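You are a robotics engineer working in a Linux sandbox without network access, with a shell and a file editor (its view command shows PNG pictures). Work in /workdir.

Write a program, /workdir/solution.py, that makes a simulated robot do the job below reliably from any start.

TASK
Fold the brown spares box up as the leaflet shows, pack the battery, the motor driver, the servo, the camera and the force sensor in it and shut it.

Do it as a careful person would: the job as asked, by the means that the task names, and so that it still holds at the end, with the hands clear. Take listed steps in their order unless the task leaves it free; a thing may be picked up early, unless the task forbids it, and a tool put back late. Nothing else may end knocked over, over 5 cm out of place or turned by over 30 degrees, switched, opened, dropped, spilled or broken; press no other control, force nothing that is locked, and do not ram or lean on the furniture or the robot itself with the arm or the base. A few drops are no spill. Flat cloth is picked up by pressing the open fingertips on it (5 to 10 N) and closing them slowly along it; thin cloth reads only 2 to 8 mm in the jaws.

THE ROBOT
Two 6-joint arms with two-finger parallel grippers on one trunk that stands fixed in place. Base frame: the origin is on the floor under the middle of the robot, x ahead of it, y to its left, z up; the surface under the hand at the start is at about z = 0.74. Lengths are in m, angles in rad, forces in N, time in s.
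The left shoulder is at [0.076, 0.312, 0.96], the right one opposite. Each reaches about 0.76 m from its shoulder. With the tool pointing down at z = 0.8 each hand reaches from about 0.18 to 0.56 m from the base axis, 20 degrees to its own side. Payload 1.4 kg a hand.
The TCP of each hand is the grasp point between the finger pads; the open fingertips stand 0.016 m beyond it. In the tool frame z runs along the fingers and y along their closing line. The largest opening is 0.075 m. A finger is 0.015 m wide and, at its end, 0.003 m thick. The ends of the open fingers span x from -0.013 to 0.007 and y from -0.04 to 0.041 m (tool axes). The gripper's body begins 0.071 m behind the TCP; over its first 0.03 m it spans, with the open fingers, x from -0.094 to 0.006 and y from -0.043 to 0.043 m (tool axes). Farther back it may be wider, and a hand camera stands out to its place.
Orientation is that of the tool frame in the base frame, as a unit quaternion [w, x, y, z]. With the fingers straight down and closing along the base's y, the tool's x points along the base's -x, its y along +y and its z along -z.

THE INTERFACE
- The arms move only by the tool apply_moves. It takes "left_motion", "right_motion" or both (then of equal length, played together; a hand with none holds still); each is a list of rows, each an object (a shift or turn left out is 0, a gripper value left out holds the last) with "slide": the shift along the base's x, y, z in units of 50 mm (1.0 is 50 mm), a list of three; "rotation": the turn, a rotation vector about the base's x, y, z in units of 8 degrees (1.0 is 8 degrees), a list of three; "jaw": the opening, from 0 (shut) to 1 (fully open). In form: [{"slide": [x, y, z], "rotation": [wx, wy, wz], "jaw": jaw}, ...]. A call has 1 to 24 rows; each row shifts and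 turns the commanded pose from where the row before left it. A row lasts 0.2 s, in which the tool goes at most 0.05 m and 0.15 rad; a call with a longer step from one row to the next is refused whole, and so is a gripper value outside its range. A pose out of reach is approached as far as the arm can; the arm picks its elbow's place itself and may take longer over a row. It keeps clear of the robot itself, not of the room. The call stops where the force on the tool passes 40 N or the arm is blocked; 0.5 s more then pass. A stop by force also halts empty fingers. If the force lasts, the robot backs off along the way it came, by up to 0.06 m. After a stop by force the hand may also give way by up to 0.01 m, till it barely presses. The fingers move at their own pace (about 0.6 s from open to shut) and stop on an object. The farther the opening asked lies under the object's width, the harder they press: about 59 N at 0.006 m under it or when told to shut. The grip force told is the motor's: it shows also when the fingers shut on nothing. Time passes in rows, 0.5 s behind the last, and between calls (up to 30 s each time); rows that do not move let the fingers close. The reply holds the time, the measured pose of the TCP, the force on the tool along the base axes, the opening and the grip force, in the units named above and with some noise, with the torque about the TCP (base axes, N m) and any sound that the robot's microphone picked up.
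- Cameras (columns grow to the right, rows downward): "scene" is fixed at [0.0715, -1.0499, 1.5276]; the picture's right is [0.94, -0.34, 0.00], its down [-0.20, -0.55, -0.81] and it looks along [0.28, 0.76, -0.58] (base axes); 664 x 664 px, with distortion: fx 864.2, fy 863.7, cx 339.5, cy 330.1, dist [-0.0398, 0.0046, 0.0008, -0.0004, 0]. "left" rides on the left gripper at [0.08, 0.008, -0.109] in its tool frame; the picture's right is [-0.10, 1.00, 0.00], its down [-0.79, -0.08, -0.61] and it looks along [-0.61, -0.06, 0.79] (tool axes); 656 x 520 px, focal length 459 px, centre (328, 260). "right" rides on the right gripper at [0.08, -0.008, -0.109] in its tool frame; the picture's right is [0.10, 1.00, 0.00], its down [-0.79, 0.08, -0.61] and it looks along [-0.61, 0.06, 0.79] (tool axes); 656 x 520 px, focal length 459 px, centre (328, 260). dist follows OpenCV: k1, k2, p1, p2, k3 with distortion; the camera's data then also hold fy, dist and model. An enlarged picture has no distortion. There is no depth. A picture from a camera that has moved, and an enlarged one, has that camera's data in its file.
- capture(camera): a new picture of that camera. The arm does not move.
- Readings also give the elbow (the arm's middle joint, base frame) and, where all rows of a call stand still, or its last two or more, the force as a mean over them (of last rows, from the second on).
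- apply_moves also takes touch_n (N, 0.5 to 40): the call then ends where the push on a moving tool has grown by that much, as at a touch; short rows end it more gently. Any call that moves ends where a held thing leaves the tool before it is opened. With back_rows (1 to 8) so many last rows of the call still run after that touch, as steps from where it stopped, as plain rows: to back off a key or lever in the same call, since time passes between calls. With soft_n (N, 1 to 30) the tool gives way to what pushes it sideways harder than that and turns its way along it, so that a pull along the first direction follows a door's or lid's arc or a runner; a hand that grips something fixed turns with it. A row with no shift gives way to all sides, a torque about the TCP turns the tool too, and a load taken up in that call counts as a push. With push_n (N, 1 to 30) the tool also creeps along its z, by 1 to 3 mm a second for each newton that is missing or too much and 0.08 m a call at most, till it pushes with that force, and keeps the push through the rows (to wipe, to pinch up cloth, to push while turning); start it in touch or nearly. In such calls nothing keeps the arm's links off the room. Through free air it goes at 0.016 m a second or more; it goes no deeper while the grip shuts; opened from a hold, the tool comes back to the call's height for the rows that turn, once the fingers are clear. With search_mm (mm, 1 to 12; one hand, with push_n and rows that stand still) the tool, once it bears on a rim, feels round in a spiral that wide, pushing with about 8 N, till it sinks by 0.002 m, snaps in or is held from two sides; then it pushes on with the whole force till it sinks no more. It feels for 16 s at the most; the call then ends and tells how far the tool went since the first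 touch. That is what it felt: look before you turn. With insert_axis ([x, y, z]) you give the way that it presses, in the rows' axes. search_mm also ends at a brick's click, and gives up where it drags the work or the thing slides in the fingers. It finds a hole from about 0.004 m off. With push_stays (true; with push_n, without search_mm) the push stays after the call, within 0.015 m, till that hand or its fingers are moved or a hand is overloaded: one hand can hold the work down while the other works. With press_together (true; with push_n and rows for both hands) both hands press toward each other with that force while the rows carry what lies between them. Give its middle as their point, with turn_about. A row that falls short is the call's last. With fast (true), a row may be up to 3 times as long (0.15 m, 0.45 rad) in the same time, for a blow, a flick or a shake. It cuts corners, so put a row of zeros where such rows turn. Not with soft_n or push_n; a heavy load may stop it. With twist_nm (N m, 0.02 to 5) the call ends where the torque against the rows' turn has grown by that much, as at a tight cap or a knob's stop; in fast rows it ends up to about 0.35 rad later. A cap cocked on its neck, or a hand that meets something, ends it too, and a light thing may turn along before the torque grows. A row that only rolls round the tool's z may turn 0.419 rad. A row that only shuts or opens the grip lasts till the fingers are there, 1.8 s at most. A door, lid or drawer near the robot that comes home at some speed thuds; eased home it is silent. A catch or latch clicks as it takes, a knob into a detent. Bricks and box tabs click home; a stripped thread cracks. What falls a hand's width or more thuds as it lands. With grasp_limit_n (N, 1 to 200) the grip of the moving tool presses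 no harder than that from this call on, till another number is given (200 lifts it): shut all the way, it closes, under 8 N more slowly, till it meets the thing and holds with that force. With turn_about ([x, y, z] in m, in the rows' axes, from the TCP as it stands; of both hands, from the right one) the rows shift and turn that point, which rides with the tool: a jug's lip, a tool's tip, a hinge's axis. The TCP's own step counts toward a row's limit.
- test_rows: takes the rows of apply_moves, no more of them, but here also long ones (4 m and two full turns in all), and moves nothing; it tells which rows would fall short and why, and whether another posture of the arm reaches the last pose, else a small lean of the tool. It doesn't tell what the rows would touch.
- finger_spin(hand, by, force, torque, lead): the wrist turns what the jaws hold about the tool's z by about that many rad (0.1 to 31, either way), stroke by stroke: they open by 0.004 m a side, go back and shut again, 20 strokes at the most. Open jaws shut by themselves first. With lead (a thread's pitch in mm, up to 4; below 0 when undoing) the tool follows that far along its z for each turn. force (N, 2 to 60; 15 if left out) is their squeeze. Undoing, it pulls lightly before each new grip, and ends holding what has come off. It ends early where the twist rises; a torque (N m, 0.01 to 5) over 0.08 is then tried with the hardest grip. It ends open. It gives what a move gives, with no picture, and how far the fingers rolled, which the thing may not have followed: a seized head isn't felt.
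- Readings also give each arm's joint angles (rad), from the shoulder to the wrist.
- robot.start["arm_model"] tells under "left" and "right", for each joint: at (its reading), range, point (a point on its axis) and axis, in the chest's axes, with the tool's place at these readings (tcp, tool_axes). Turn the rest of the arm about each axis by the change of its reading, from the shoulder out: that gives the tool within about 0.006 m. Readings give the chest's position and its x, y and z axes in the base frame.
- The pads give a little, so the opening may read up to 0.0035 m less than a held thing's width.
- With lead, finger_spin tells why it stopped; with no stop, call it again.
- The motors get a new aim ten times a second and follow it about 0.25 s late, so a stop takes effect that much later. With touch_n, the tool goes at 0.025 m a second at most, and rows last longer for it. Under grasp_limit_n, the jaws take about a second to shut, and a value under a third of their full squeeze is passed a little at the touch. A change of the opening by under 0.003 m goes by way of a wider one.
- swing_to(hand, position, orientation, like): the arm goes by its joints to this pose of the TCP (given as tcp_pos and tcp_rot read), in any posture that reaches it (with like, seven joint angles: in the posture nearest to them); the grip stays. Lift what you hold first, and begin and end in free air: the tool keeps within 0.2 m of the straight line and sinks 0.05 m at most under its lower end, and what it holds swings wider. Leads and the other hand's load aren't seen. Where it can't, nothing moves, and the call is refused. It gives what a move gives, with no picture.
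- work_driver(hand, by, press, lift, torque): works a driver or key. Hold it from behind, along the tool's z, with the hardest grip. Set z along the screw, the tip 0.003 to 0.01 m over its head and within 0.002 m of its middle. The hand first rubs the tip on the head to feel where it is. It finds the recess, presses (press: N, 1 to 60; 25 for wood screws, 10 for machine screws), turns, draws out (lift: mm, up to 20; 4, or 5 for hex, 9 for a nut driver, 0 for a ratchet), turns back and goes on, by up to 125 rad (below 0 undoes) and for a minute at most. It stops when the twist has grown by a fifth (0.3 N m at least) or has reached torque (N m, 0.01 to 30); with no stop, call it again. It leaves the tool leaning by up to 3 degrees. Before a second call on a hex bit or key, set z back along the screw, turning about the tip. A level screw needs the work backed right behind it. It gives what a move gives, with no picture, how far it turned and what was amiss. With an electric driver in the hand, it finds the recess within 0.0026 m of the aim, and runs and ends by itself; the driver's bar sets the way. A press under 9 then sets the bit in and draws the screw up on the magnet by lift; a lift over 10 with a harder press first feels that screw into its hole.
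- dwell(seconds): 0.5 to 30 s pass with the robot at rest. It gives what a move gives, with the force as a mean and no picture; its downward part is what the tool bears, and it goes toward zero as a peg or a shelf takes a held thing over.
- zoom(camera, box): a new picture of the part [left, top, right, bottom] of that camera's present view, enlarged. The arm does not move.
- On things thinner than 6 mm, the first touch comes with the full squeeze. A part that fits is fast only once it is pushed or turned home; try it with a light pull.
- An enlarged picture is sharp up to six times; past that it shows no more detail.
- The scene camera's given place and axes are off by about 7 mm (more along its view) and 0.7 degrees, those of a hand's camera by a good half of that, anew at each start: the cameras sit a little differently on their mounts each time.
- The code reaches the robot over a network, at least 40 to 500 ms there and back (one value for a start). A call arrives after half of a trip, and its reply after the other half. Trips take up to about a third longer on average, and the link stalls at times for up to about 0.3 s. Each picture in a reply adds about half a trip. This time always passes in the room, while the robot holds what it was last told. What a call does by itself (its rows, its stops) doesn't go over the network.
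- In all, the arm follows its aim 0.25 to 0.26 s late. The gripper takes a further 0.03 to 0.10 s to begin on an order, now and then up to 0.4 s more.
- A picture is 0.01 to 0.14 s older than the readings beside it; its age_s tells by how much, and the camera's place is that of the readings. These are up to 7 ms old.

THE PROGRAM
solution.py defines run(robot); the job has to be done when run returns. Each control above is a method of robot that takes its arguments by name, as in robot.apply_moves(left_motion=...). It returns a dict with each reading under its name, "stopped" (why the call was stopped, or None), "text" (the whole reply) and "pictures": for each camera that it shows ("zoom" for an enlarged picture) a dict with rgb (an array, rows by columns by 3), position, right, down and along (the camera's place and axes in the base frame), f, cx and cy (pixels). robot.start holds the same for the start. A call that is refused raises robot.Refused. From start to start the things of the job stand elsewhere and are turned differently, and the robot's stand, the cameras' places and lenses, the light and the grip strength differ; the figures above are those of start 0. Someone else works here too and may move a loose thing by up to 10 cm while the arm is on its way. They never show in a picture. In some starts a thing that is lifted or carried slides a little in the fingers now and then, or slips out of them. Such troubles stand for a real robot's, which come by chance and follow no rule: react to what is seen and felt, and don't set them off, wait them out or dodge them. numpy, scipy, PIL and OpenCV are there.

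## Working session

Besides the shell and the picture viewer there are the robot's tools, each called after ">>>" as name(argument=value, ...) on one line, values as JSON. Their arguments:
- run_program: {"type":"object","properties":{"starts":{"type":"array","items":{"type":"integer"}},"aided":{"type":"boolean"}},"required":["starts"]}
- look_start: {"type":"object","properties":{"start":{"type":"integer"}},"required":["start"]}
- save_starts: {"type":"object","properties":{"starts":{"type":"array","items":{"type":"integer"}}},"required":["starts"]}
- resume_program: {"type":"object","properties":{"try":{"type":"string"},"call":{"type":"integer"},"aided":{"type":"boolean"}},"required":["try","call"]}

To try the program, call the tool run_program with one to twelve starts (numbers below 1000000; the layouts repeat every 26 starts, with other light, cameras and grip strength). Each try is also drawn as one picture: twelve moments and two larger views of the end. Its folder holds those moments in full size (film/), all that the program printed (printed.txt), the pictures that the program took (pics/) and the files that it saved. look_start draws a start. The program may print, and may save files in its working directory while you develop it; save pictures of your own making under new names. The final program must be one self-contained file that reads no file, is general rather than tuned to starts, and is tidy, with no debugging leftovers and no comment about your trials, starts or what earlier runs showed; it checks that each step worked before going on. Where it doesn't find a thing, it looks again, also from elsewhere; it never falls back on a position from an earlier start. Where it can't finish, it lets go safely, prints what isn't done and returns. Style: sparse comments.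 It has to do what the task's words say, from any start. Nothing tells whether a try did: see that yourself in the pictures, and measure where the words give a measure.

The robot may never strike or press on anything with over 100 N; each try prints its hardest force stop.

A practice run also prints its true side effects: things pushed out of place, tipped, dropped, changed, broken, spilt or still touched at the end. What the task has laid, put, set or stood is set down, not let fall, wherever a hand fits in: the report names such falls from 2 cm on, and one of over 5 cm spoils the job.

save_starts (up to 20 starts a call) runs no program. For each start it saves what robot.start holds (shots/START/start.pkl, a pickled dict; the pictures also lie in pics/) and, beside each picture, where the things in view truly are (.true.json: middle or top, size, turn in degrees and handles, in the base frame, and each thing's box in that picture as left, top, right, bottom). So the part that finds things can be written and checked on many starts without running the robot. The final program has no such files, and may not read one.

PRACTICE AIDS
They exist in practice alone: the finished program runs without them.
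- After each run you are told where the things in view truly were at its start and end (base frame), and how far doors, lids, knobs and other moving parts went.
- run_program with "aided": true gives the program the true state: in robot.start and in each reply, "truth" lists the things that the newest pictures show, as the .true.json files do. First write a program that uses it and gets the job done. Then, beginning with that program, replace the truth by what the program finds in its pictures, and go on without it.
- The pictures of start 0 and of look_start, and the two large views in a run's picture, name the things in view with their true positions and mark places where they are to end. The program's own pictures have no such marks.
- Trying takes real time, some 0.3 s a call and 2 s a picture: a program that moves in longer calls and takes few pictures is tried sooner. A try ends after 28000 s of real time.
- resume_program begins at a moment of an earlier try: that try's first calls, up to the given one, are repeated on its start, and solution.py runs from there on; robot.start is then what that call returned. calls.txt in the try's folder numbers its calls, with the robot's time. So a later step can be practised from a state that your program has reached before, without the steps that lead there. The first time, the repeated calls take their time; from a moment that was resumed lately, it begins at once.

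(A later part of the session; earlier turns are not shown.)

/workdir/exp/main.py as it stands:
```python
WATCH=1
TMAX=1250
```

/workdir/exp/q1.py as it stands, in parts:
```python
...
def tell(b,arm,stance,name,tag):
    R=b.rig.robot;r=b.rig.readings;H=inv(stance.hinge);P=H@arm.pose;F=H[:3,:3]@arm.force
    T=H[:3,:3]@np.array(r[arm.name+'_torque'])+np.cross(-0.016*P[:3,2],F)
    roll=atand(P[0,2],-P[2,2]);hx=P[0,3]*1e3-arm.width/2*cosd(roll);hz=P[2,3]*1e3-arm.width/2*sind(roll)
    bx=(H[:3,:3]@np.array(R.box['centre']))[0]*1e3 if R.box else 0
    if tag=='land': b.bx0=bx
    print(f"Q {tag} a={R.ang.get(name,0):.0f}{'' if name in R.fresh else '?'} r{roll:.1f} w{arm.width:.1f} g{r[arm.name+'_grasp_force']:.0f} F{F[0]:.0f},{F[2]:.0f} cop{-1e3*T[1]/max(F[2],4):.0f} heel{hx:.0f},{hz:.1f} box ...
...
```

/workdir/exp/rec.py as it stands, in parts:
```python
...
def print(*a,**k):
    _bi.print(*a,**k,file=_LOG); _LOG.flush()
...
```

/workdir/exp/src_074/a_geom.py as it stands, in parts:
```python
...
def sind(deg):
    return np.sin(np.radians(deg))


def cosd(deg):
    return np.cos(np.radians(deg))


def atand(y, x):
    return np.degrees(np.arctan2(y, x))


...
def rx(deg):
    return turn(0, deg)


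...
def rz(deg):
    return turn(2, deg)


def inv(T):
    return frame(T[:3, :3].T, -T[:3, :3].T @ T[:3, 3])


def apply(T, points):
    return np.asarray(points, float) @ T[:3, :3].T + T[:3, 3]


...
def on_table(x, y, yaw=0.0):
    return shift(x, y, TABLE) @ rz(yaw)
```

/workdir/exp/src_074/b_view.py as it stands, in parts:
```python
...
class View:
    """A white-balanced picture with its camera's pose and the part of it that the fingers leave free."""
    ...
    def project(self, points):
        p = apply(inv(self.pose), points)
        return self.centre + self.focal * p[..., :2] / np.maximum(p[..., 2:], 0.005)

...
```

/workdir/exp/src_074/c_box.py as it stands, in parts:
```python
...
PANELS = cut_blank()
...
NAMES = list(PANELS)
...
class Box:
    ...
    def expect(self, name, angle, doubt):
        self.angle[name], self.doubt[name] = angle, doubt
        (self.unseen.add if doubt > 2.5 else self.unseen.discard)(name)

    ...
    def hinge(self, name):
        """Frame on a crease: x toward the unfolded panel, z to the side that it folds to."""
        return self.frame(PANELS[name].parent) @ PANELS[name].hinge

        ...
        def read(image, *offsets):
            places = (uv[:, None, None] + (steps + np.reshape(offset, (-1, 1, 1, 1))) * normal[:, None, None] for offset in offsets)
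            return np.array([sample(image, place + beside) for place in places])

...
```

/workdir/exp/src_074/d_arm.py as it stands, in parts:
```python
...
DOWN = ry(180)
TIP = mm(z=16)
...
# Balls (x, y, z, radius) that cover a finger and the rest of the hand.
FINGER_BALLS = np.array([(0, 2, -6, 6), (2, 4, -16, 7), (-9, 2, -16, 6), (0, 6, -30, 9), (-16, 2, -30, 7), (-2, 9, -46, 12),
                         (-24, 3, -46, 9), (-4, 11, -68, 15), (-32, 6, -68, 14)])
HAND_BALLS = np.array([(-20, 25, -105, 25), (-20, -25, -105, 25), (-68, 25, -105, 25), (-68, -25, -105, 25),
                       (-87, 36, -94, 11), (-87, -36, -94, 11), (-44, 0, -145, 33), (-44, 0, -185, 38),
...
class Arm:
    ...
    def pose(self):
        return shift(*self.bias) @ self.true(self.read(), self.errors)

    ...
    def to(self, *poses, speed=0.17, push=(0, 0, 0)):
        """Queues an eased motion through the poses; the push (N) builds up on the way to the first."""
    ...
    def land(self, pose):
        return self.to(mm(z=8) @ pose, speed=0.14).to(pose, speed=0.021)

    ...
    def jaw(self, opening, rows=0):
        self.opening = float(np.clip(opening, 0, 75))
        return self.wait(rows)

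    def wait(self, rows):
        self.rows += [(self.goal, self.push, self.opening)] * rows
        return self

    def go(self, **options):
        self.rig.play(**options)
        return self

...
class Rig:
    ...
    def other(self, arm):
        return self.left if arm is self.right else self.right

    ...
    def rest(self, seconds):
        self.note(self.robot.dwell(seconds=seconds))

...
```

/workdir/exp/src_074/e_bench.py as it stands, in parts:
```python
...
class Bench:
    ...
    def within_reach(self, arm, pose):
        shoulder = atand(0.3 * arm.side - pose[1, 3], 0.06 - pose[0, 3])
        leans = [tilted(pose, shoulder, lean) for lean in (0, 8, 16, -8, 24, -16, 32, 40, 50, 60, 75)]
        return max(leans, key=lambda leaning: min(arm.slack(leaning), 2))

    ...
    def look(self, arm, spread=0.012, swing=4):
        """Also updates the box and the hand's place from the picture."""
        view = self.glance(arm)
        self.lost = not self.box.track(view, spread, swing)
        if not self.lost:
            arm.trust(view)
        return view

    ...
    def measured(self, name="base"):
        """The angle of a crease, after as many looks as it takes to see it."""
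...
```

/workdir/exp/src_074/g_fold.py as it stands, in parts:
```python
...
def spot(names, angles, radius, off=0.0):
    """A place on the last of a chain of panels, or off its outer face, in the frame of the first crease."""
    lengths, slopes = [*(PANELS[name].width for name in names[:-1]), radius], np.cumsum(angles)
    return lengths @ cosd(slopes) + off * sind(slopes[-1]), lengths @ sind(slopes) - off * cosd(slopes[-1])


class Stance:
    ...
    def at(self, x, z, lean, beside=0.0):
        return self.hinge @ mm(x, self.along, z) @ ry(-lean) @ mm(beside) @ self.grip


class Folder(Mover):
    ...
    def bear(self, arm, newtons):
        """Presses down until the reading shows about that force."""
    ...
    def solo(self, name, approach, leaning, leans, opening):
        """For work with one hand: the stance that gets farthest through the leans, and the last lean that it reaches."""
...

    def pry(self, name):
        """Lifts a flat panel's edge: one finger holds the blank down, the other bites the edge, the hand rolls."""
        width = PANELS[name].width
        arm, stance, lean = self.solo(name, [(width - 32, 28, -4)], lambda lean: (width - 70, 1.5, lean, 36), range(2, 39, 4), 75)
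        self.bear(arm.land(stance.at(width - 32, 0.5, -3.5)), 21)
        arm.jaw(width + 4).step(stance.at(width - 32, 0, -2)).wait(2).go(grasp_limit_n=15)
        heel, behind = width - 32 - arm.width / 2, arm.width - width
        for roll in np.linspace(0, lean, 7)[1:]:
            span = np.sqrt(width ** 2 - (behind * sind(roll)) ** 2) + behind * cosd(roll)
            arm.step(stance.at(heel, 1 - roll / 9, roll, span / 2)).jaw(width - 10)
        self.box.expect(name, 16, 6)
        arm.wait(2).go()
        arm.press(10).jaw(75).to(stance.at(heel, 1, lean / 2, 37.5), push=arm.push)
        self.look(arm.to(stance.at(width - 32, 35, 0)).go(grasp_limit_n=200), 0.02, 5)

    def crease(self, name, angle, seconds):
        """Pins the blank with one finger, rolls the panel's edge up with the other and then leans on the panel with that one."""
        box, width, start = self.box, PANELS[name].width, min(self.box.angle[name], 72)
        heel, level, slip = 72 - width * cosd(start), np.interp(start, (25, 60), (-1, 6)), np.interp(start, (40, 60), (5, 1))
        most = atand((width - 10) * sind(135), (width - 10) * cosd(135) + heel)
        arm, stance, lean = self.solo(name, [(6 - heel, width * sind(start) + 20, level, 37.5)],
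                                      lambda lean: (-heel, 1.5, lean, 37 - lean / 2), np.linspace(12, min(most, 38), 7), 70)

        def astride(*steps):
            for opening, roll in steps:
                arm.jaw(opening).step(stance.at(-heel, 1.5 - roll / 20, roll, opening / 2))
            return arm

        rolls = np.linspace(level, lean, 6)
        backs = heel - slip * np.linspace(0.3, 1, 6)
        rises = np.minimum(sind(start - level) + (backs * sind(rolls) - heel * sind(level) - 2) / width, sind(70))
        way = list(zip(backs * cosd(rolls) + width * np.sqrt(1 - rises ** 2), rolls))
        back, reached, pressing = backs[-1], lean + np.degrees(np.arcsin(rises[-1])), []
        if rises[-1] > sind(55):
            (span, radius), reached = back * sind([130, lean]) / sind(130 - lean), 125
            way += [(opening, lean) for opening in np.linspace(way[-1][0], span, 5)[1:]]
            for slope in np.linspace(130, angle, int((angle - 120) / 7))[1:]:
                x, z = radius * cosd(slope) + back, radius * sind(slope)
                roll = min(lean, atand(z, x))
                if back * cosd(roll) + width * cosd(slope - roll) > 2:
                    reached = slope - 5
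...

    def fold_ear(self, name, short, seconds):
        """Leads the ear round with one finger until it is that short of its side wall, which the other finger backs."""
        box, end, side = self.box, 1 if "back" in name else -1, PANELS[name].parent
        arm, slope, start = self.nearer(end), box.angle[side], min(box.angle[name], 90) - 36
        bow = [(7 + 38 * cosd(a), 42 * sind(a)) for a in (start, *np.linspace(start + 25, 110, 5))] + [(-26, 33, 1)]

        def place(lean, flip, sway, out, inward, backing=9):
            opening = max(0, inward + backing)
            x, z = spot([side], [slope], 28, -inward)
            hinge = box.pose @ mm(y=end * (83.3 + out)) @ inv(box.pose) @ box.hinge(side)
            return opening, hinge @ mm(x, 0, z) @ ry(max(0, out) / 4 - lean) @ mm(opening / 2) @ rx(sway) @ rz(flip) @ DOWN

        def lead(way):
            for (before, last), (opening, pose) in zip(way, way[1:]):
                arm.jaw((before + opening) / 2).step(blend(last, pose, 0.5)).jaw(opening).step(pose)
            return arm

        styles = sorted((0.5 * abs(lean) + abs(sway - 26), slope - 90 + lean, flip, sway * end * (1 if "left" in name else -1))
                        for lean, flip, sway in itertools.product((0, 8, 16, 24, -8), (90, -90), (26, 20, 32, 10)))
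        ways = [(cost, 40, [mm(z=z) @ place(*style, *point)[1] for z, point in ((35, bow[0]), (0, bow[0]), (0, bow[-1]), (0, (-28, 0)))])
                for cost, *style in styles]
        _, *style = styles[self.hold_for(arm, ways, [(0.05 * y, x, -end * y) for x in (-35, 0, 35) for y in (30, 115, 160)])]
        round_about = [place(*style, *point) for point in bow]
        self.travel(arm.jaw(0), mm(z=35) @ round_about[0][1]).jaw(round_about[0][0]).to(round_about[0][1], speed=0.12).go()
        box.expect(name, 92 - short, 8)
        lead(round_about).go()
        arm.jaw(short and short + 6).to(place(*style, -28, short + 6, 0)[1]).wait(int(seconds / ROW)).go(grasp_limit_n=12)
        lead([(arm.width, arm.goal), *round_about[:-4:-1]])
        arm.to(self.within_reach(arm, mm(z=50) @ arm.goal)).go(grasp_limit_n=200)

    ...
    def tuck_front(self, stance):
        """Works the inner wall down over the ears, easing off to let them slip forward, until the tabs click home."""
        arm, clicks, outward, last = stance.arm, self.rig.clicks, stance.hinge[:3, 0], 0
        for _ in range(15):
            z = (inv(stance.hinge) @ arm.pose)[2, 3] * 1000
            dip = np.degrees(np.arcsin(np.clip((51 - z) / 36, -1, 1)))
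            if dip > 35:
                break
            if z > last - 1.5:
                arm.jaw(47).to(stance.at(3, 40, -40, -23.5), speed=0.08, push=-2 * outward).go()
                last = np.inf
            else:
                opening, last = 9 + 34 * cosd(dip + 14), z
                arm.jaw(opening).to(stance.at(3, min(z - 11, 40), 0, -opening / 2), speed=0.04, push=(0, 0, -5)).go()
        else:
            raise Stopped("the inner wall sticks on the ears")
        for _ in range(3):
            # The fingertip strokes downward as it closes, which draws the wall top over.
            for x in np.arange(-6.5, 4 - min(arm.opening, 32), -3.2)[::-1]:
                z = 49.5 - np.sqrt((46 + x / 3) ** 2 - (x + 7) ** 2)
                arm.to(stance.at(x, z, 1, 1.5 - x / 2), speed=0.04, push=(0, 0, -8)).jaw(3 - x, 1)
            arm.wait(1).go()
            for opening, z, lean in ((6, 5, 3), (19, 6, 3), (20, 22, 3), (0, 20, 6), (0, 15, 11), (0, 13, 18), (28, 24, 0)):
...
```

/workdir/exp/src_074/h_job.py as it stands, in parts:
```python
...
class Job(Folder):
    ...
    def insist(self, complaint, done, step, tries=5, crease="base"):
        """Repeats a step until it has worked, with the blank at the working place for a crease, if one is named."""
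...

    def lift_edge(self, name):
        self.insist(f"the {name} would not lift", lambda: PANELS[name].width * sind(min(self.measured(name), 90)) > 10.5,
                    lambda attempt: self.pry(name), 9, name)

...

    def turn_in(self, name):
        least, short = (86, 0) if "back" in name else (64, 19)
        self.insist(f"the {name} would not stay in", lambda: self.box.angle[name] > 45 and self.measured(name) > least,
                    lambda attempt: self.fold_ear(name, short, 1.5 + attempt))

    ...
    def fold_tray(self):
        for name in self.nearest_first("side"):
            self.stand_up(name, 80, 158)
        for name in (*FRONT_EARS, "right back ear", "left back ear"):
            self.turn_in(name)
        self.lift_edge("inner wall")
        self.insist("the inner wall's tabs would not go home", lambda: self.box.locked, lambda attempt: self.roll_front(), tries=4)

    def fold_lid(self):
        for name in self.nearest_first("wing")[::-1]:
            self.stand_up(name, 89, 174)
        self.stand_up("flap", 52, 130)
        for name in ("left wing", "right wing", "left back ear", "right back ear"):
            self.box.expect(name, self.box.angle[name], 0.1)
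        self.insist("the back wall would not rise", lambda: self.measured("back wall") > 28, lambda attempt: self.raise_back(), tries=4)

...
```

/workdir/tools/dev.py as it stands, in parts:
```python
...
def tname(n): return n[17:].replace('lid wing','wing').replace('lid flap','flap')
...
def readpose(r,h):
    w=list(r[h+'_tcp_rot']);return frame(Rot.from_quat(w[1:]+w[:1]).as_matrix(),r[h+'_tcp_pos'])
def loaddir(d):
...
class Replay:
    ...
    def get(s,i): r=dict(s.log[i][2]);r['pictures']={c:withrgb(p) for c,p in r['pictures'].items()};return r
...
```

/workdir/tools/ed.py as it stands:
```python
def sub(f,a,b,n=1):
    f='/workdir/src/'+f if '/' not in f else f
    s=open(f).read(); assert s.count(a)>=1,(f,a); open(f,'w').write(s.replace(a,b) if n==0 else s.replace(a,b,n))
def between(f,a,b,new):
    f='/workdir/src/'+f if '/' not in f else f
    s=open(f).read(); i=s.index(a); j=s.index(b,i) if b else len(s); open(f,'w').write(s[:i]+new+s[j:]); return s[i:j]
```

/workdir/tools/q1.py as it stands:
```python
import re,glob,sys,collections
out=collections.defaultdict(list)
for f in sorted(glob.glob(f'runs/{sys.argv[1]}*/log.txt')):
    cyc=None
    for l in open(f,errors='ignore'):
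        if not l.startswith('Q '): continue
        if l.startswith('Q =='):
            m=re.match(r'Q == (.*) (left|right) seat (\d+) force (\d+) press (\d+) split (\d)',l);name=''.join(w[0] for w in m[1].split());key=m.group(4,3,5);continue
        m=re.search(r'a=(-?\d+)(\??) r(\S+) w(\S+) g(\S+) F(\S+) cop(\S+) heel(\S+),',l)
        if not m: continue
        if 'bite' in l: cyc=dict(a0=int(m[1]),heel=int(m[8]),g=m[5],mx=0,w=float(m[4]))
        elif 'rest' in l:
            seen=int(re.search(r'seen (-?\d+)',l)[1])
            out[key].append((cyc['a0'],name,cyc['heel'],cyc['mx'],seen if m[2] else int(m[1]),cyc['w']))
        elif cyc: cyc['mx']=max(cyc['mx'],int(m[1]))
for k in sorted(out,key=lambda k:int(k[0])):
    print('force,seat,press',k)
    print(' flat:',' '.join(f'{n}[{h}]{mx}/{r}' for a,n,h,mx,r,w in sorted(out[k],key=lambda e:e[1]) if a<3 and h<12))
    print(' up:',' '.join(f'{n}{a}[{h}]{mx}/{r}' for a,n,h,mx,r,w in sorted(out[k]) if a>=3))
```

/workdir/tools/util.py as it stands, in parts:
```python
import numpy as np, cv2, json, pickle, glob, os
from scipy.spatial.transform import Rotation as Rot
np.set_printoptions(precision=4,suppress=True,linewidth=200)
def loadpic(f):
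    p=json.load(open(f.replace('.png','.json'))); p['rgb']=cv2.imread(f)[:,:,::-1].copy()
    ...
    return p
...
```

```bash
cd /workdir && cat > tools/series.py <<'E'
import sys; sys.path.insert(0,'tools')
from dev import *
d,a,b=sys.argv[1],int(sys.argv[2]),int(sys.argv[3])
L=pickle.load(open(f'runs/{d}/log.pkl','rb'))
for name in sys.argv[4:]:
    out=[];last=None;li=None
    for i in range(a,min(b,len(L))):
        v=[t['now'] for t in L[i][2].get('truth',[]) if 'now' in t and tname(t['name'])==name]
        if v:
            if last is None or abs(v[0]-last)>0.55: out.append((f'(..{li})' if li and li<i-1 else '')+f"{i}:{v[0]:.0f}");last=v[0]
            li=i
    print(name,*out)
E
./py tools/series.py 074_start1 130 400 "left side" "right side"; ./py tools/series.py 074_start2 104 248 "left side" "right side"; ./py tools/series.py 074_start5 127 287 "left side" "right side";./py tools/series.py 074_start10 100 260 "left side" "right side"
```

```text
left side 130:66 133:135 135:78 141:136 143:80 171:80 195:79 246:81 247:79 248:75 299:75 340:76 341:77 343:77 344:78 345:79 348:80 354:81 378:77 381:76 385:75 386:70 387:70 394:67
right side 130:0 159:7 171:47 172:24 179:67 181:33 187:72 189:38 195:87 197:47 198:46 220:126 221:129 222:72 228:138 229:139 230:81 236:139 237:140 238:83 259:106 260:102 261:83 279:89 281:82 292:86 293:90 294:83 327:73 340:77 341:78 342:75 343:78 344:79 345:76 346:78 347:79 348:77 349:79 350:80 351:77 352:79 353:80 354:81 372:74 382:73 386:72 393:72 394:70
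left side 104:135 105:79 116:78 150:78 177:87 178:84 179:77 201:71 202:70 216:79 218:76 247:77
right side 104:0 126:9 134:49 135:26 142:76 144:39 150:120 152:68 159:137 161:79 167:139 169:83 190:80 192:79 203:82 204:90 205:81
left side 140:0 144:15 152:60 154:30 169:76 171:40 178:54 179:40 185:125 187:72 200:138 202:81 211:80 212:77 247:81 248:85 249:80 283:76 284:75 286:76
right side 127:137 128:81 169:80 185:79 208:75 222:83 223:86 224:79 235:83 236:84 237:78
left side 100:78 105:136 107:80 113:134 115:80 121:136 123:80 140:80 183:79 201:94 203:80 207:86 208:89 209:77 238:77 239:78 240:76
right side 100:0 149:6 157:45 158:20 165:69 167:34 174:82 176:42 183:133 185:76 191:138 193:82 (..199)213:81 215:78 225:84 226:85 227:79 251:92 252:82 259:92
```

```bash
cd /workdir && ./py - <<'E'
import sys; sys.path.insert(0,'tools')
from dev import *
for d,i,h in (('074_start1',327,'left'),('074_start2',201,'right'),('074_start5',208,'right'),('074_start5',274,'right'),('074_start2',235,'left')):
    L=pickle.load(open(f'runs/{d}/log.pkl','rb'))
    r=L[i][2];b=[t for k in range(i,0,-1) for t in L[k][2].get('truth',[]) if t['name']=='brown spares box'][0]
    B=inv(on_table(*b['centre'][:2],b['yaw']))
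    for hh in ('left','right'):
        P=B@readpose(r,hh)@TIP
        if P[2,3]<0.05: print(d,i,hh,(P[:3,3]*1e3).round(),'x',P[:3,0].round(2),'z',P[:3,2].round(2),r[hh+'_grip_width'],r[hh+'_ft_force'])
    for k in range(i-3,i+2): print('  ',k,[(tname(t['name']),t['now']) for t in L[k][2].get('truth',[]) if 'side' in t['name'] and 'now' in t or 'back ear' in t['name']])
E
```

```text
074_start1 327 left [ 8. 53. -0.] x [-0.79 -0.57  0.22] z [-0.18 -0.12 -0.98] 0.0747 [2.6, 0.8, 22.8]
   324 [('left back ear', 91.1), ('right side', 82.7), ('left side', 74.7)]
   325 [('right back ear', 91.1), ('left back ear', 91.1), ('right side', 82.7), ('left side', 74.7)]
   326 [('right back ear', 91.1), ('left back ear', 91.1), ('right side', 82.7), ('left side', 74.7)]
   327 [('right back ear', 91.1), ('left back ear', 91.1), ('right side', 73.0), ('left side', 74.7)]
   328 [('right back ear', 91.1), ('left back ear', 91.1), ('right side', 72.8), ('left side', 74.7)]
074_start2 201 right [ -6. -38.  -1.] x [ 0.85 -0.49  0.21] z [ 0.16 -0.14 -0.98] 0.075 [-0.7, 3.3, 22.6]
   198 [('left side', 76.6), ('right side', 78.6), ('left back ear', -0.9)]
   199 [('left side', 76.6), ('right side', 78.6), ('left back ear', -0.9)]
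   200 [('left side', 76.6), ('right side', 78.6), ('left back ear', -0.9), ('right back ear', -0.0)]
   201 [('left side', 70.7), ('right side', 78.6), ('left back ear', -0.9), ('right back ear', -0.0)]
   202 [('right back ear', -0.0), ('left side', 69.9), ('right side', 78.6)]
074_start5 208 right [31. 27.  6.] x [-0.52  0.85  0.06] z [-0.04  0.05 -1.  ] 0.0746 [-2.0, -0.4, 18.3]
   205 [('right side', 79.3), ('right back ear', -0.6), ('left side', 81.3), ('left back ear', -0.7)]
   206 [('right side', 79.3), ('right back ear', -0.6), ('left side', 81.3), ('left back ear', -0.7)]
   207 [('right side', 79.3), ('right back ear', -0.6), ('left side', 81.3), ('left back ear', -0.7)]
   208 [('right side', 74.6), ('right back ear', -0.6), ('left side', 81.3), ('left back ear', -0.7)]
   209 [('right side', 74.2), ('right back ear', -0.6), ('left side', 81.3), ('left back ear', -0.7)]
074_start5 274 left [  13. -165.   32.] x [ 1.   -0.03 -0.02] z [-0.02  0.   -1.  ] 0.0746 [1.2, -1.6, -0.7]
074_start5 274 right [ 0. 53.  2.] x [-0.86  0.5   0.04] z [-0.19 -0.25 -0.95] 0.0 [-3.5, -3.2, 22.7]
   271 [('right back ear', 91.0), ('left back ear', 92.9), ('right side', 77.6), ('left side', 80.5)]
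   272 [('right back ear', 91.0), ('left back ear', 92.9), ('right side', 77.6)]
   273 [('right back ear', 91.0), ('left back ear', 92.9), ('right side', 77.6)]
   274 [('right back ear', 91.0), ('left back ear', 92.9), ('right side', 77.6)]
   275 [('right back ear', 91.0), ('left back ear', 92.9), ('right side', 77.6)]
074_start2 235 left [-4. 41. -3.] x [0.87 0.49 0.02] z [ 0.16 -0.25 -0.95] 0.0 [-4.0, 3.0, 23.3]
074_start2 235 right [ -13. -156.   34.] x [-0.99  0.03 -0.1 ] z [ 0.1   0.02 -0.99] 0.0749 [0.4, 0.1, -0.3]
   232 [('left back ear', 91.3), ('right back ear', 91.6), ('left side', 76.2), ('right side', 80.8)]
   233 [('left back ear', 91.3), ('right back ear', 91.6), ('left side', 76.2), ('right side', 80.8)]
   234 [('left back ear', 91.3), ('right back ear', 91.6), ('left side', 76.2)]
   235 [('left back ear', 91.3), ('right back ear', 91.6), ('left side', 76.2)]
   236 [('left back ear', 91.3), ('right back ear', 91.6), ('left side', 76.2), ('right side', 80.8)]
```

```bash
cd /workdir && ./py - <<'E'
import sys; sys.path.insert(0,'tools')
from dev import *
L=loaddir('runs/074_start1')
ims=[]
for i in range(327,333):
    p=L[i][2]['pictures'].get('scene')
    if p:
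        im=cv2.imread(p['file']); p['rgb']=im[:,:,::-1]; v=View(p)
        r=L[328][2];P=readpose(r,'left')@TIP
        uv=v.project(np.array([apply(P,(0,0,-0.04))]))
        uv=np.array(uv[0] if isinstance(uv,tuple) else uv).ravel()[:2].astype(int)
        x,y=uv;c=im[max(0,y-70):y+90,max(0,x-100):x+100]
        cv2.imwrite('v/a.png',cv2.resize(c,None,fx=4,fy=4,interpolation=cv2.INTER_CUBIC));print(i,uv);break
E
sed -n '/def hide_hand/,/def fingertip/p' src/b_view.py; grep -n "FINGER" src/b_view.py
```

```text
330 [291 362]
    def hide_hand(self, tip, opening):
        for side in (1, -1):
            finger = (FINGER + (0, opening / 2, 0)) * (1, side, 1) / 1000
            self.free &= ~grow(self.outline(apply(tip, finger)), 5)
        body = np.array(list(itertools.product((-95, 12), (-90, 90), (-80, -120)))) / 1000
        self.free &= ~self.outline(apply(tip, body))

    def hide(self, balls):
        covered = np.zeros(self.free.shape, np.uint8)
        for ball, depth in zip(balls, apply(inv(self.pose), balls[:, :3])[:, 2]):
            pixel = self.project(ball[:3])
            if depth > 0.03 and np.abs(pixel).max() < 3000:
                cv2.circle(covered, tuple(map(int, pixel)), int(self.focal[0] * (1.2 * ball[3] + 0.003) / depth), 1, -1)
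        self.free &= covered == 0

    def fingertip(self, guess):
3:FINGER = np.array([(7, 0, 1), (7, 3, 1), (-6, 0, 1), (-6, 3, 1), (7, 22, -55), (7, 22, -95), (7, 0, -95), (-62, 0, -95)])
63:            finger = (FINGER + (0, opening / 2, 0)) * (1, side, 1) / 1000
```

View /workdir/v/a.png

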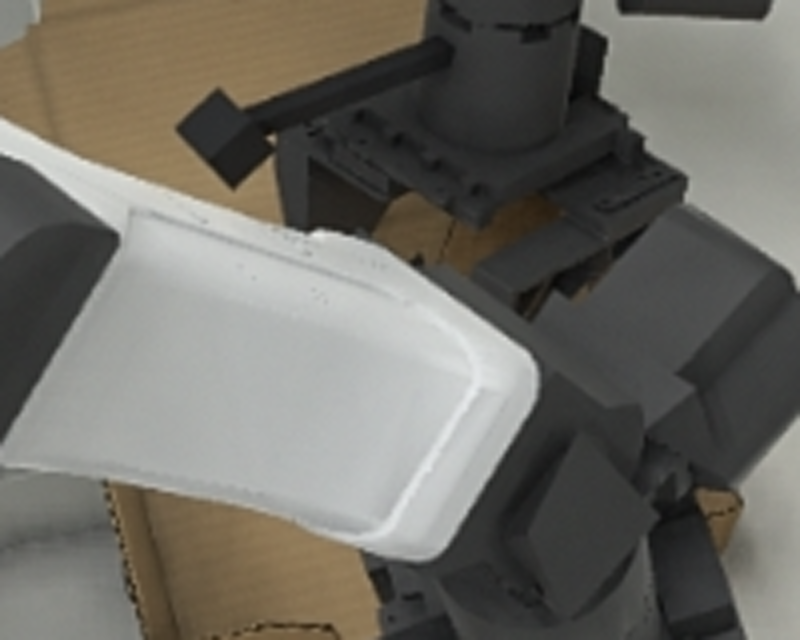

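```bash
cd /workdir && grep -n "def states\|def state\|class _U" tools/*.py | head; ./py - <<'E'
import sys; sys.path.insert(0,'tools')
from dev import *
import io
class U(pickle.Unpickler):
    def persistent_load(s,k): return None if k=='robot' else globals()[k]
out=[]
for d in sorted(glob.glob('runs/07[34]_*')):
    L=pickle.load(open(d+'/log.pkl','rb'));S=pickle.load(open(d+'/states.pkl','rb'))
    ang=lambda k,n:next((t['now'] for t in L[k][2].get('truth',[]) if 'now' in t and tname(t['name'])==n),None)
    txt=open(d+'/log.txt',errors='ignore').read().split('\n')
    for j,l in enumerate(txt):
        if l.startswith('hold') and not l.endswith('None'):
            ks=[(int(m[1]),m[2]) for x in txt[j:j+9] for m in [re.match(r'#(\d+) t\d+ ([lr]) [-0-9]+,[-0-9]+,3 d',x)] if m]
            if not ks: continue
            k0=ks[0][0]-2;k,h=[x for x in ks if x[0]<=ks[0][0]+2][-1]
            b=U(io.BytesIO(S[k])).load();arm=b.left if h=='l' else b.right
            for n in ('left side','right side'):
                a0,a1=ang(k0,n),ang(k,n)
                if a0 is None or a1 is None: continue
                H=b.box.pose@PANELS[n].hinge
                pts=apply(inv(arm.pose)@H,[(0.048*cosd(a1)-0.0015,y,0.048*sind(a1)+0.0015) for y in np.arange(-0.083,0.083,0.002)])*1e3
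                y=np.abs(pts[:,1])-arm.width/2;m=(y>-2)&(y<5)&(pts[:,0]<0)
                if m.any():
                    p=pts[m][np.argmax(pts[m,0])];out.append((round((-p[0]-7)/-p[2],2),round(a1-a0),round(p[0]),round(p[2])))
print(sorted(out)[:24])
E
```

```text
[(np.float64(0.93), 0, -53, -49), (np.float64(0.96), 0, -54, -49), (np.float64(0.98), 0, -55, -49), (np.float64(0.99), 0, -55, -48), (np.float64(0.99), 0, -53, -46), (np.float64(1.0), -10, -74, -67), (np.float64(1.02), 0, -55, -47), (np.float64(1.03), 0, -55, -47), (np.float64(1.03), 0, -53, -45), (np.float64(1.04), -6, -75, -66), (np.float64(1.07), 0, -56, -46), (np.float64(1.08), -6, -77, -65), (np.float64(1.08), 0, -56, -45), (np.float64(1.09), -4, -79, -66), (np.float64(1.09), 0, -57, -46), (np.float64(1.09), 0, -56, -45), (np.float64(1.11), -6, -80, -65), (np.float64(1.11), -5, -80, -66), (np.float64(1.13), -5, -81, -65), (np.float64(1.14), -5, -61, -48), (np.float64(1.16), 0, -86, -68), (np.float64(1.24), 0, -67, -48), (np.float64(1.25), 0, -66, -48), (np.float64(1.26), -1, -67, -48)]
```

```bash
cd /workdir && cat > tools/touch.py <<'E'
import sys; sys.path.insert(0,'tools')
from dev import *
import io
class U(pickle.Unpickler):
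    def persistent_load(s,k): return None if k=='robot' else globals()[k]
out=[]
for d in sorted(glob.glob('runs/07[34]_*')):
    L=pickle.load(open(d+'/log.pkl','rb'));S=pickle.load(open(d+'/states.pkl','rb'))
    ang=lambda k,n:next((t['now'] for t in L[k][2].get('truth',[]) if 'now' in t and tname(t['name'])==n),None)
    txt=open(d+'/log.txt',errors='ignore').read().split('\n')
    for j,l in enumerate(txt):
        if l.startswith('hold') and not l.endswith('None'):
            ks=[(int(m[1]),m[2]) for x in txt[j:j+9] for m in [re.match(r'#(\d+) t\d+ ([lr]) [-0-9]+,[-0-9]+,3 d',x)] if m]
            if not ks: continue
            k0=ks[0][0]-2;k,h=[x for x in ks if x[0]<=ks[0][0]+2][-1]
            b=U(io.BytesIO(S[k])).load();arm=b.left if h=='l' else b.right
            for n in ('left side','right side'):
                a0,a1=ang(k0,n),ang(k,n)
                if a0 is None or a1 is None: continue
                H=b.box.pose@PANELS[n].hinge
                pts=apply(inv(arm.pose)@H,[(0.048*cosd(a1)-0.0015,y,0.048*sind(a1)+0.0015) for y in np.arange(-0.083,0.083,0.002)])*1e3
                out.append((a1-a0,arm.width,pts,d,k,h))
im=np.full((800,1000,3),255,np.uint8)
for da,w,pts,d,k,h in sorted(out,key=lambda e:-e[0]):
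    if w<60: continue
    c=(0,0,255) if da<-0.8 else (170,170,170)
    for i,p in enumerate(pts):
        q=(int(650+4*p[0]),int(400+3*p[1]))
        if p[2]<-55 or da<-0.8: cv2.circle(im,q,1,c,-1)
        if i%16==0 and (da<-0.8 or p[2]<-62): cv2.putText(im,f'{-p[2]:.0f}',q,0,0.45,c,1)
    if da<-0.8: print(d[5:],k,h,round(da),pts[0].round(),pts[-1].round())
cv2.rectangle(im,(650-4*94,400-129),(650+24,400+129),(0,150,0),1)
cv2.imwrite('v/a.png',cv2.resize(im,None,fx=.85,fy=.85))
E
./py tools/touch.py
```

```text
074_start1 491 l -4 [  -8. -172.  -48.] [-86. -29. -68.]
074_start5 208 r -5 [-132.    0.  -48.] [ 10.  82. -47.]
073_start6 153 l -5 [  -8. -172.  -47.] [-87. -30. -67.]
073_start6 246 l -5 [  -8. -171.  -47.] [-86. -29. -67.]
073_start6 194 l -6 [  -9. -170.  -46.] [-87. -28. -68.]
074_start2 201 r -6 [-128.  -49.  -79.] [-49.  93. -57.]
074_start1 372 l -6 [  -6. -169.  -47.] [-84. -26. -68.]
074_start1 327 l -10 [  -1. -169.  -49.] [-82. -28. -69.]
```

View /workdir/v/a.png

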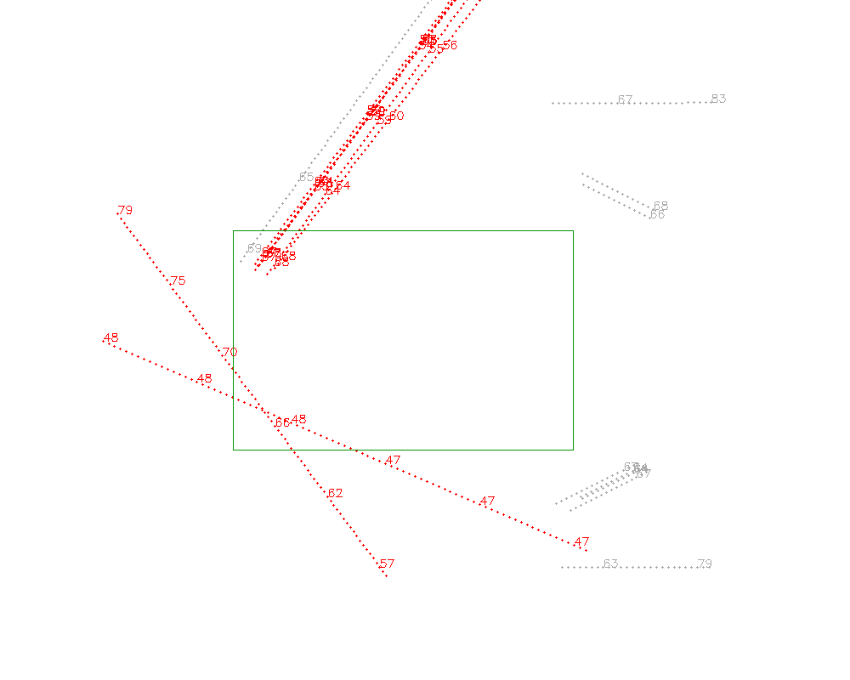

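```bash
cd /workdir && cat > tools/ears.py <<'E'
import sys; sys.path.insert(0,'tools')
from dev import *
out=[]
for d in sorted(sum((glob.glob(f'runs/{p}_*') for p in sys.argv[1:]),[])):
    L=pickle.load(open(d+'/log.pkl','rb'))
    ang=lambda k,n:next((t['now'] for t in L[k][2].get('truth',[]) if 'now' in t and tname(t['name'])==n),None)
    back=lambda k,n:next((v for j in range(k,0,-1) if (v:=ang(j,n)) is not None),-1)
    fwd=lambda k,n:next((v for j in range(k,len(L)) if (v:=ang(j,n)) is not None),-1)
    for i,(n,kw,r) in enumerate(L):
        if kw.get('grasp_limit_n')==12:
            b=[t for k in range(i,0,-1) for t in L[k][2].get('truth',[]) if t['name']=='brown spares box'][0];B=inv(on_table(*b['centre'][:2],b['yaw']))
            h=max(('left','right'),key=lambda h:abs((B@readpose(r,h))[0,3]));P=B@readpose(r,h);e=np.sign(P[1,3]);s='right' if P[0,3]>0 else 'left'
            ear=f"{s} {'back' if e>0 else 'front'} ear"
            out.append((P[1,0]*e>0,round(-np.degrees(np.arcsin(P[1,2]))*e),f"{d[7]}_{d[14:]} {s[0]}{'b' if e>0 else 'f'} {ang(i,ear) or -1:.0f}>{fwd(i+1,ear):.0f} s{back(i-3,s+' side'):.0f}>{ang(i-1,s+' side') or -1:.0f}>{fwd(i+1,s+' side'):.0f}"))
for f in (True,False): print('flank in' if f else 'flank out',*[f'[{o[1]}] {o[2]};' for o in sorted(out) if o[0]==f])
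E
./py tools/ears.py 073 074
```

```text
flank in [11] 4_10 lf 40>19 s79>94>80; [19] 4_1 rf 29>12 s83>106>83; [22] 4_10 lf 143>80 s80>86>77; [23] 4_10 rf 145>80 s82>81>78; [24] 3_0 lf 139>78 s75>77>71; [24] 3_5 rb 172>92 s72>76>70; [24] 4_5 rb 172>92 s79>83>78; [25] 3_0 lb 172>89 s71>78>74; [25] 3_0 rb 172>91 s72>74>72; [25] 3_12 lf 138>78 s77>77>72; [25] 3_3 lf 139>78 s78>82>74; [25] 4_2 lf 148>83 s78>87>77; [25] 4_5 lf 144>80 s81>81>77; [26] 3_12 lb 172>92 s72>77>75; [26] 3_3 lb 172>92 s74>79>75; [26] 3_3 rb 172>91 s76>78>75; [27] 3_6 lb 172>92 s70>77>72; [27] 3_6 lf 139>78 s73>76>70; [27] 4_1 lf -1>80 s79>81>75; [28] 4_1 rf 147>82 s83>89>82;
flank out [23] 4_2 rb 172>92 s79>82>81; [23] 4_5 lb 172>94 s77>81>80; [24] 3_12 rf 135>74 s75>78>74; [24] 3_5 lb 172>93 s75>82>78; [24] 4_2 lb 172>92 s70>79>76; [25] 3_0 rf 137>76 s73>79>72; [25] 3_3 rf 133>74 s77>81>76; [25] 3_5 lf 133>75 s79>77>75; [25] 3_5 rf 137>77 s72>79>72; [25] 4_10 lb 172>91 s77>77>76; [25] 4_10 rb 172>91 s78>84>79; [25] 4_5 rf -1>81 s74>83>79; [26] 3_12 rb 172>93 s74>76>73; [26] 3_6 rf 135>75 s76>84>76; [26] 4_1 rb 172>92 s82>86>83; [27] 3_6 rb 172>92 s76>77>74; [32] 4_1 lb 172>92 s75>75>75; [32] 4_2 rf 146>80 s83>80>79;
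```

```bash
cd /workdir && ./py - <<'E'
import sys; sys.path.insert(0,'tools')
from ed import *
between('src/d_arm.py','FINGER_BALLS =','HAND_BALLS =','''FINGER_BALLS = np.array([(0, 2, -6, 6), (2, 4, -16, 7), (-13, 2, -16, 6), (0, 6, -30, 9), (-14, 3, -30, 7), (-27, 2, -30, 6), (-2, 9, -46, 12),
                         (-22, 5, -46, 9), (-41, 2, -46, 8), (-4, 11, -68, 15), (-32, 6, -68, 14), (-62, 3, -68, 12)])
''')
between('src/g_fold.py','    def pry(self','    def fold_ear(self','''    def pry(self, name):
        """Lifts a flat panel's edge: one finger holds the blank down, the other bites the edge, the hand rolls."""
        width = PANELS[name].width
        arm, stance, lean = self.solo(name, [(width - 32, 28, -4)], lambda lean: (width - 70, 1.5, lean, 36), range(4, 37, 4), 75)
        press, force = PRY[self.rig.robot.n % len(PRY)]
        self.bear(arm.land(stance.at(width - 32, 0.5, -3.5)), press)
        arm.jaw(width + 4).step(stance.at(width - 32, 0, -2.5)).wait(2).go(grasp_limit_n=14)
        heel, behind = width - 32 - arm.width / 2, arm.width - width
        print('Q pry', name, press, force, round(self.box.angle[name]))
        tell(self, arm, stance, name, 'bite')
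        arm.jaw(width - 12, 1)
        for roll in np.linspace(0, lean, 7)[1:]:
            span = np.sqrt(width ** 2 - (behind * sind(roll)) ** 2) + behind * cosd(roll)
            arm.step(stance.at(heel, 1 - roll / 16, roll, span / 2))
        self.box.expect(name, 12 + self.box.angle[name] / 2, 7)
        with contextlib.suppress(Stopped):
            arm.go(grasp_limit_n=force)
        tell(self, arm, stance, name, 'roll')
        self.unroll(stance, lean, 35)

    def unroll(self, stance, lean, above):
        """Opens and rights the hand about the finger that pins the blank, lifts it and looks."""
        arm = stance.arm
        heel = (inv(stance.hinge) @ arm.pose)[0, 3] * 1000 - arm.width / 2 * cosd(lean)
        arm.push = np.array([0, 0, -10.0])
        for opening, roll in zip(np.minimum(np.linspace(arm.width + 6, 90, 6), 75), np.linspace(lean, 4, 6)):
            arm.jaw(opening).step(stance.at(heel, 1.5, roll, opening / 2 - 2))
        arm.to(stance.at(heel + 3, 15, 2, 37.5), self.within_reach(arm, stance.at(10, above, 0))).go(grasp_limit_n=200)
        self.look(arm, 0.025, 6)
        tell(self, arm, stance, stance.name, f'rest {self.box.angle[stance.name]:.0f}')

    def crease(self, name, angle, seconds):
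        """Pins the blank with one finger and rolls the panel's edge up with the other. If the panel then stands, it is pushed over."""
        box, width, start = self.box, PANELS[name].width, min(self.box.angle[name], 72)
        heel, level = 71.5 - width * cosd(start), np.interp(start, (25, 60), (-1, 6))
        most = atand((width - 10) * sind(135), (width - 10) * cosd(135) + heel)
        arm, stance, lean = self.solo(name, [(6 - heel, width * sind(start) + 20, level, 37.5)],
                                      lambda lean: (-heel, 1.5, lean, 37 - lean / 2), np.linspace(12, min(most, 42), 7), 70)

        def astride(steps):
            for opening, roll in steps:
                arm.jaw(opening).step(stance.at(-heel, 1.5 - roll / 25, roll, opening / 2))
            return arm

        arm.to(stance.at(5 - heel, 12, level, 37.5))
        self.bear(arm.land(stance.at(-heel, 1.5, level, 37.5)), 19)
        force = SOFT[self.rig.robot.n % len(SOFT)]
        print('Q crease', name, force, round(start), round(heel), round(lean))
        tell(self, arm, stance, name, 'land')
        for ear in NAMES:
            if PANELS[ear].parent == name:
                box.expect(ear, -1, 4)
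        # The edge cannot slide on the pad while it meets it steeply, so a hard squeeze would only lever the hand off the blank.
        rolls = np.linspace(level, lean, 8)
        leads = np.degrees(np.arcsin(np.minimum(sind(start - level) + heel * (sind(rolls) - sind(level)) / width, sind(72))))
        spans = heel * cosd(rolls) + width * cosd(leads)
        arm.jaw(spans[-1] - 8)
        for span, roll in zip(spans, rolls):
            arm.push = (0, 0, arm.push[2]) + stance.hinge[:3, 0] * roll / 20
            arm.step(stance.at(-heel, 1.5 - roll / 25, roll, span / 2))
        reached, (span, radius) = lean + leads[-1], heel * sind([130, lean]) / sind(130 - lean)
        with contextlib.suppress(Stopped):
            arm.go(grasp_limit_n=force)
            tell(self, arm, stance, name, f'roll {reached:.0f} {spans[-1]:.0f}')
            if reached > 88:
                arm.push = (0, 0, arm.push[2]) - stance.hinge[:3, 0]
                astride((opening, lean) for opening in np.linspace(arm.width, span, 5)[1:])
                reached = 120
                for slope in np.linspace(130, angle, int((angle - 115) / 7))[1:]:
                    x, z = radius * cosd(slope) + heel, radius * sind(slope)
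                    roll = min(lean, atand(z, x))
                    if heel * cosd(roll) + width * cosd(slope - roll) > 2:
                        reached = slope - 5
                        astride([(np.hypot(x, z), roll)])
                arm.go(grasp_limit_n=200)
                self.rig.rest(seconds if start > 55 else 0.5)
                tell(self, arm, stance, name, f'over {reached:.0f}')
        box.expect(name, max(start, 0.6 * (reached - 14)), 10)
        self.unroll(stance, atand(*(inv(stance.hinge) @ arm.goal)[[0, 2], 2] * (1, -1)), width + 30)

''')
sub('src/g_fold.py','''        def place(lean, flip, sway, out, inward, backing=9):
            opening = max(0, inward + backing)
            x, z = spot([side], [slope], 28, -inward)''','''        def place(lean, flip, sway, out, inward, backing=9, slope=slope):
            opening = max(0, inward + backing)
            x, z = spot([side], [slope], 28, -inward)''')
sub('src/g_fold.py','''        styles = sorted((0.5 * abs(lean) + abs(sway - 26), slope - 90 + lean, flip, sway * end * (1 if "left" in name else -1))
                        for lean, flip, sway in itertools.product((0, 8, 16, 24, -8), (90, -90), (26, 20, 32, 10)))
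''','''        # A finger's slanting flank may face the ear only if the hand sways well away from it.
        away = end * (1 if "left" in name else -1)
        styles = sorted((0.5 * abs(lean) + abs(sway - 26), slope - 90 + lean, flip * away, sway * away) for lean in (0, 8, 16, 24, -8)
                        for flip, sways in ((FLANK_IN, (27, 33)), (-FLANK_IN, (26, 20, 32, 10))) for sway in sways)
''')
sub('src/g_fold.py','''        lead([(arm.width, arm.goal), *round_about[:-4:-1]])''','''        lead([(arm.width, arm.goal), *(place(*style, *point[:2], 2, 87) for point in bow[:-4:-1])])''')
sub('src/g_fold.py','''        arm, clicks, outward, last = stance.arm, self.rig.clicks, stance.hinge[:3, 0], 0
        for _ in range(15):
            z = (inv(stance.hinge) @ arm.pose)[2, 3] * 1000
''','''        arm, clicks, outward, last, stuck = stance.arm, self.rig.clicks, stance.hinge[:3, 0], 0, 1
        for _ in range(18):
            x, _, z = (inv(stance.hinge) @ arm.pose)[:3, 3] * 1000
''')
sub('src/g_fold.py','''            if z > last - 1.5:
                arm.jaw(47).to(stance.at(3, 40, -40, -23.5), speed=0.08, push=-2 * outward).go()
                last = np.inf
            else:
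                opening, last = 9 + 34 * cosd(dip + 14), z
                arm.jaw(opening).to(stance.at(3, min(z - 11, 40), 0, -opening / 2), speed=0.04, push=(0, 0, -5)).go()
''','''            stuck += z > last - 1.5
            if z <= last - 1.5:
                opening, last = 9 + 34 * cosd(dip + 14), z
                arm.jaw(opening).to(stance.at(3, min(z - 11, 40), 0, -opening / 2), speed=0.04, push=(0, 0, -5)).go()
            elif stuck % 2:
                # A front wall that leans in bars the side walls' way, so it is drawn back under load.
                arm.to(stance.at(x + 9, z - 7, 0), speed=0.015, push=3 * outward + (0, 0, -4)).go()
                last = np.inf
            else:
                arm.jaw(47).to(stance.at(3, 40, -40, -23.5), speed=0.08, push=-2 * outward).go()
                last = np.inf
''')
between('src/h_job.py','    def lift_edge','    def turn_in','''    def lift_edge(self, name, least):
        self.insist(f"the {name} would not lift", lambda: PANELS[name].width * sind(min(self.measured(name), 90)) > least,
                    lambda attempt: self.pry(name), 9, name)

    def stand_up(self, name, least, angle):
        presses = []

        def step(attempt):
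            self.lift_edge(name, 5)
            presses.append(self.box.angle[name] > 60)
            self.crease(name, angle + sum(presses), 1 + sum(presses))

        self.insist(f"the {name} would not stay up", lambda: self.measured(name) > least - 2 * sum(presses), step, 9, name)

''')
sub('src/h_job.py','self.stand_up(name, 80, 158)','self.stand_up(name, 78, 152)')
sub('src/h_job.py','self.stand_up(name, 89, 174)','self.stand_up(name, 93, 174)')
sub('src/h_job.py','self.lift_edge("inner wall")','self.lift_edge("inner wall", 10.5)')
E
./py - <<'E'
import sys; sys.path.insert(0,'tools')
from dev import *
for name in ('left front ear','right front ear','left back ear','right back ear'):
  end=1 if 'back' in name else -1; away=end*(1 if 'left' in name else -1)
  P=PANELS[PANELS[name].parent].hinge@rx(26*away)@rz(90*away)@DOWN
  print(name,'flank in' if P[1,0]*end>0 else 'out',-P[1,2]*end)
E
sed -n '/def lift_edge/,+3p' exp/src_074/h_job.py; grep -n "def measured" -A3 src/e_bench.py | head -3; grep -n "def lock" -B22 -A8 src/c_box.py
```

```text
left front ear flank in 0.4383711467890775
right front ear flank in 0.4383711467890775
left back ear flank in 0.4383711467890775
right back ear flank in 0.4383711467890775
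    def lift_edge(self, name):
        self.insist(f"the {name} would not lift", lambda: PANELS[name].width * sind(min(self.measured(name), 90)) > 10.5,
                    lambda attempt: self.pry(name), 9, name)

164:    def measured(self, name="base"):
165-        """The angle of a crease, after as many looks as it takes to see it."""
166-        box, tried = self.box, []
85-RIM_COVERED = (np.isin(RIM_PANEL, [NAMES.index(name) for name in ("base", "inner wall", *FRONT_EARS)]) & RIM_CUT)
86-OUTLINE, ON_CARD, SCORED, FAINT = range(4)
87-CARRIES = np.array([[hinge in chain(name) for hinge in NAMES] for name in NAMES])
88-GRID = np.array([(x, y, 0) for x in range(-135, 136, 10) for y in range(-185, 336, 10)]) / 1000
89-GRID = GRID[panel_at(GRID) < 255]
90-
91-
92-class Box:
93-    """Pose and crease angles of the blank, kept up to date by fitting its edges to pictures."""
94-
95-    locked = False
96-
97-    def __init__(self, pose):
98-        self.pose = pose
99-        self.angle = dict.fromkeys(NAMES, 0.0)
100-        self.doubt = dict.fromkeys(NAMES, 0.1)
101-        self.unseen = set()
102-
103-    def expect(self, name, angle, doubt):
104-        self.angle[name], self.doubt[name] = angle, doubt
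105-        (self.unseen.add if doubt > 2.5 else self.unseen.discard)(name)
106-
107:    def lock(self):
108-        self.locked = True
109-        for name in (*FRONT, *FRONT_EARS, "left side", "right side"):
110-            self.expect(name, {"wall top": 79, "inner wall": 100}.get(name, 90), 0.1)
111-
112-    def middle(self, name):
113-        return apply(self.frame(name), np.r_[PANELS[name].outline.mean(0) / 1000, 0])
114-
115-    def frames(self, changed=()):
```

```bash
cd /workdir && ./py - <<'E'
import sys; sys.path.insert(0,'tools')
from ed import *
sub('src/g_fold.py','((FLANK_IN, (27, 33)), (-FLANK_IN, (26, 20, 32, 10)))','((90, (27, 33)), (-90, (26, 20, 32, 10)))')
sub('src/g_fold.py','self.unroll(stance, lean, 35)','self.unroll(stance, 38)')
sub('src/g_fold.py','self.unroll(stance, atand(*(inv(stance.hinge) @ arm.goal)[[0, 2], 2] * (1, -1)), width + 30)','self.unroll(stance, width + 28)')
between('src/g_fold.py','    def unroll(self','        self.look(arm, 0.025, 6)','''    def unroll(self, stance, above):
        """Opens and rights the hand about the finger that pins the blank, lifts it and looks."""
        arm, now = stance.arm, inv(stance.hinge) @ stance.arm.pose
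        lean = atand(now[0, 2], -now[2, 2])
        heel = now[0, 3] * 1000 - arm.width / 2 * cosd(lean)
        arm.push = np.array([0, 0, -10.0])
        for opening, roll in zip(np.minimum(np.linspace(arm.width + 8, 84, 5), 75), np.linspace(lean, 16, 6)[1:]):
            arm.jaw(opening).step(stance.at(heel, 1.5, roll, opening / 2 - 1))
        arm.to(stance.at(heel, 18, 13, 37.5), self.within_reach(arm, stance.at(heel + 42, above, 0))).go(grasp_limit_n=200)
''')
E
sed -n '/^def tell/,/^def trial/p' exp/q1.py | head -n -1 > /tmp/tell.py; sed -i "s/if tag=='land': b.bx0=bx/if tag in('land','bite'): b.bx0=bx/" /tmp/tell.py
(echo "WATCH=1
TMAX=560
PRY=[(21,16),(21,22),(25,22),(23,30)]
SOFT=[5,6.5,8]"; cat /tmp/tell.py) > exp/main.py; ./mk main; sed -n 1,60p tools/dry2.py
```

```text
# whole-job kinematic dry run on a known layout
from dry import *
import builtins
def world(s):
    S=pickle.load(open('/workdir/set.pkl','rb'))[s];return S['T']
def job(T,seed=0):
    b=make(Job,*T['brown spares box']['centre'][:2],T['brown spares box']['yaw'],seed)
    for p in b.parts: p.pose=on_table(*T[p.name]['centre'][:2],T[p.name]['yaw']);p.lying=True
    return b
class V: pass
def glance(s,arm):
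    s.rig.play();v=V();v.parts=[p for p in s.parts if p not in(s.left.load,s.right.load)]
    for p in v.parts: p.lying=True
    return v
def look(s,arm,*a):
    v=glance(s,arm);v.parts=[];s.box.unseen.clear();s.lost=False;return v
Bench.glance=glance;Bench.look=look;Arm.trust=lambda s,v:None
Box.mismatch=lambda s,v:0
_w=Arm.width
_bg=Mover.best_grasp
def bg(s,part,places):
    t=time.time();arm,h=_bg(s,part,places);arm.fake=h.span;CPU.append(time.time()-t);return arm,h
Mover.best_grasp=bg;CPU=[]
_put=Mover.put
def put(s,arm,*a): _put(s,arm,*a);arm.fake=0
Mover.put=put
Arm.width=property(lambda s:max(getattr(s,'fake',0)-2,_w.fget(s)))
_r=Folder.roll_front
def r(s):
    _r(s);s.box.lock()
Folder.roll_front=r
if __name__=='__main__':
  for n in map(int,sys.argv[2:]):
    print('=== layout',n);b=job(world(n));b.edge=[.23,.33,.33,.28,.18,.23,.28,.23,.23,.18,.28,.28,.18][n];t=time.time();CPU.clear();R=b.rig.robot
    try:
        b.lay_out();b.make_room(0.005);print('room',b.room(np.array([p.pose[:3,3] for p in b.parts])).round(3),[p.pose[:2,3].round(2).tolist() for p in b.parts],R.t)
        if sys.argv[1]=='all': b.fold_tray();b.fold_lid()
        else:
            b.settle();b.box.lock();b.box.angle.update({'left back ear':90,'right back ear':90,'left wing':95,'right wing':95,'flap':37,'back wall':36})
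        t1=R.t;b.fill();t2=R.t;print([((inv(b.box.pose)@p.pose)[:2,3]*1e3).round().tolist()+[round(heading(inv(b.box.pose)@p.pose))] for p in b.parts]);b.close();b.retire()
        print('sim',round(t1),round(t2-t1),round(R.t-t2),'cpu',round(time.time()-t),'plan',np.round(max(CPU),1))
    except Failed as e: print('FAILED',e)
```

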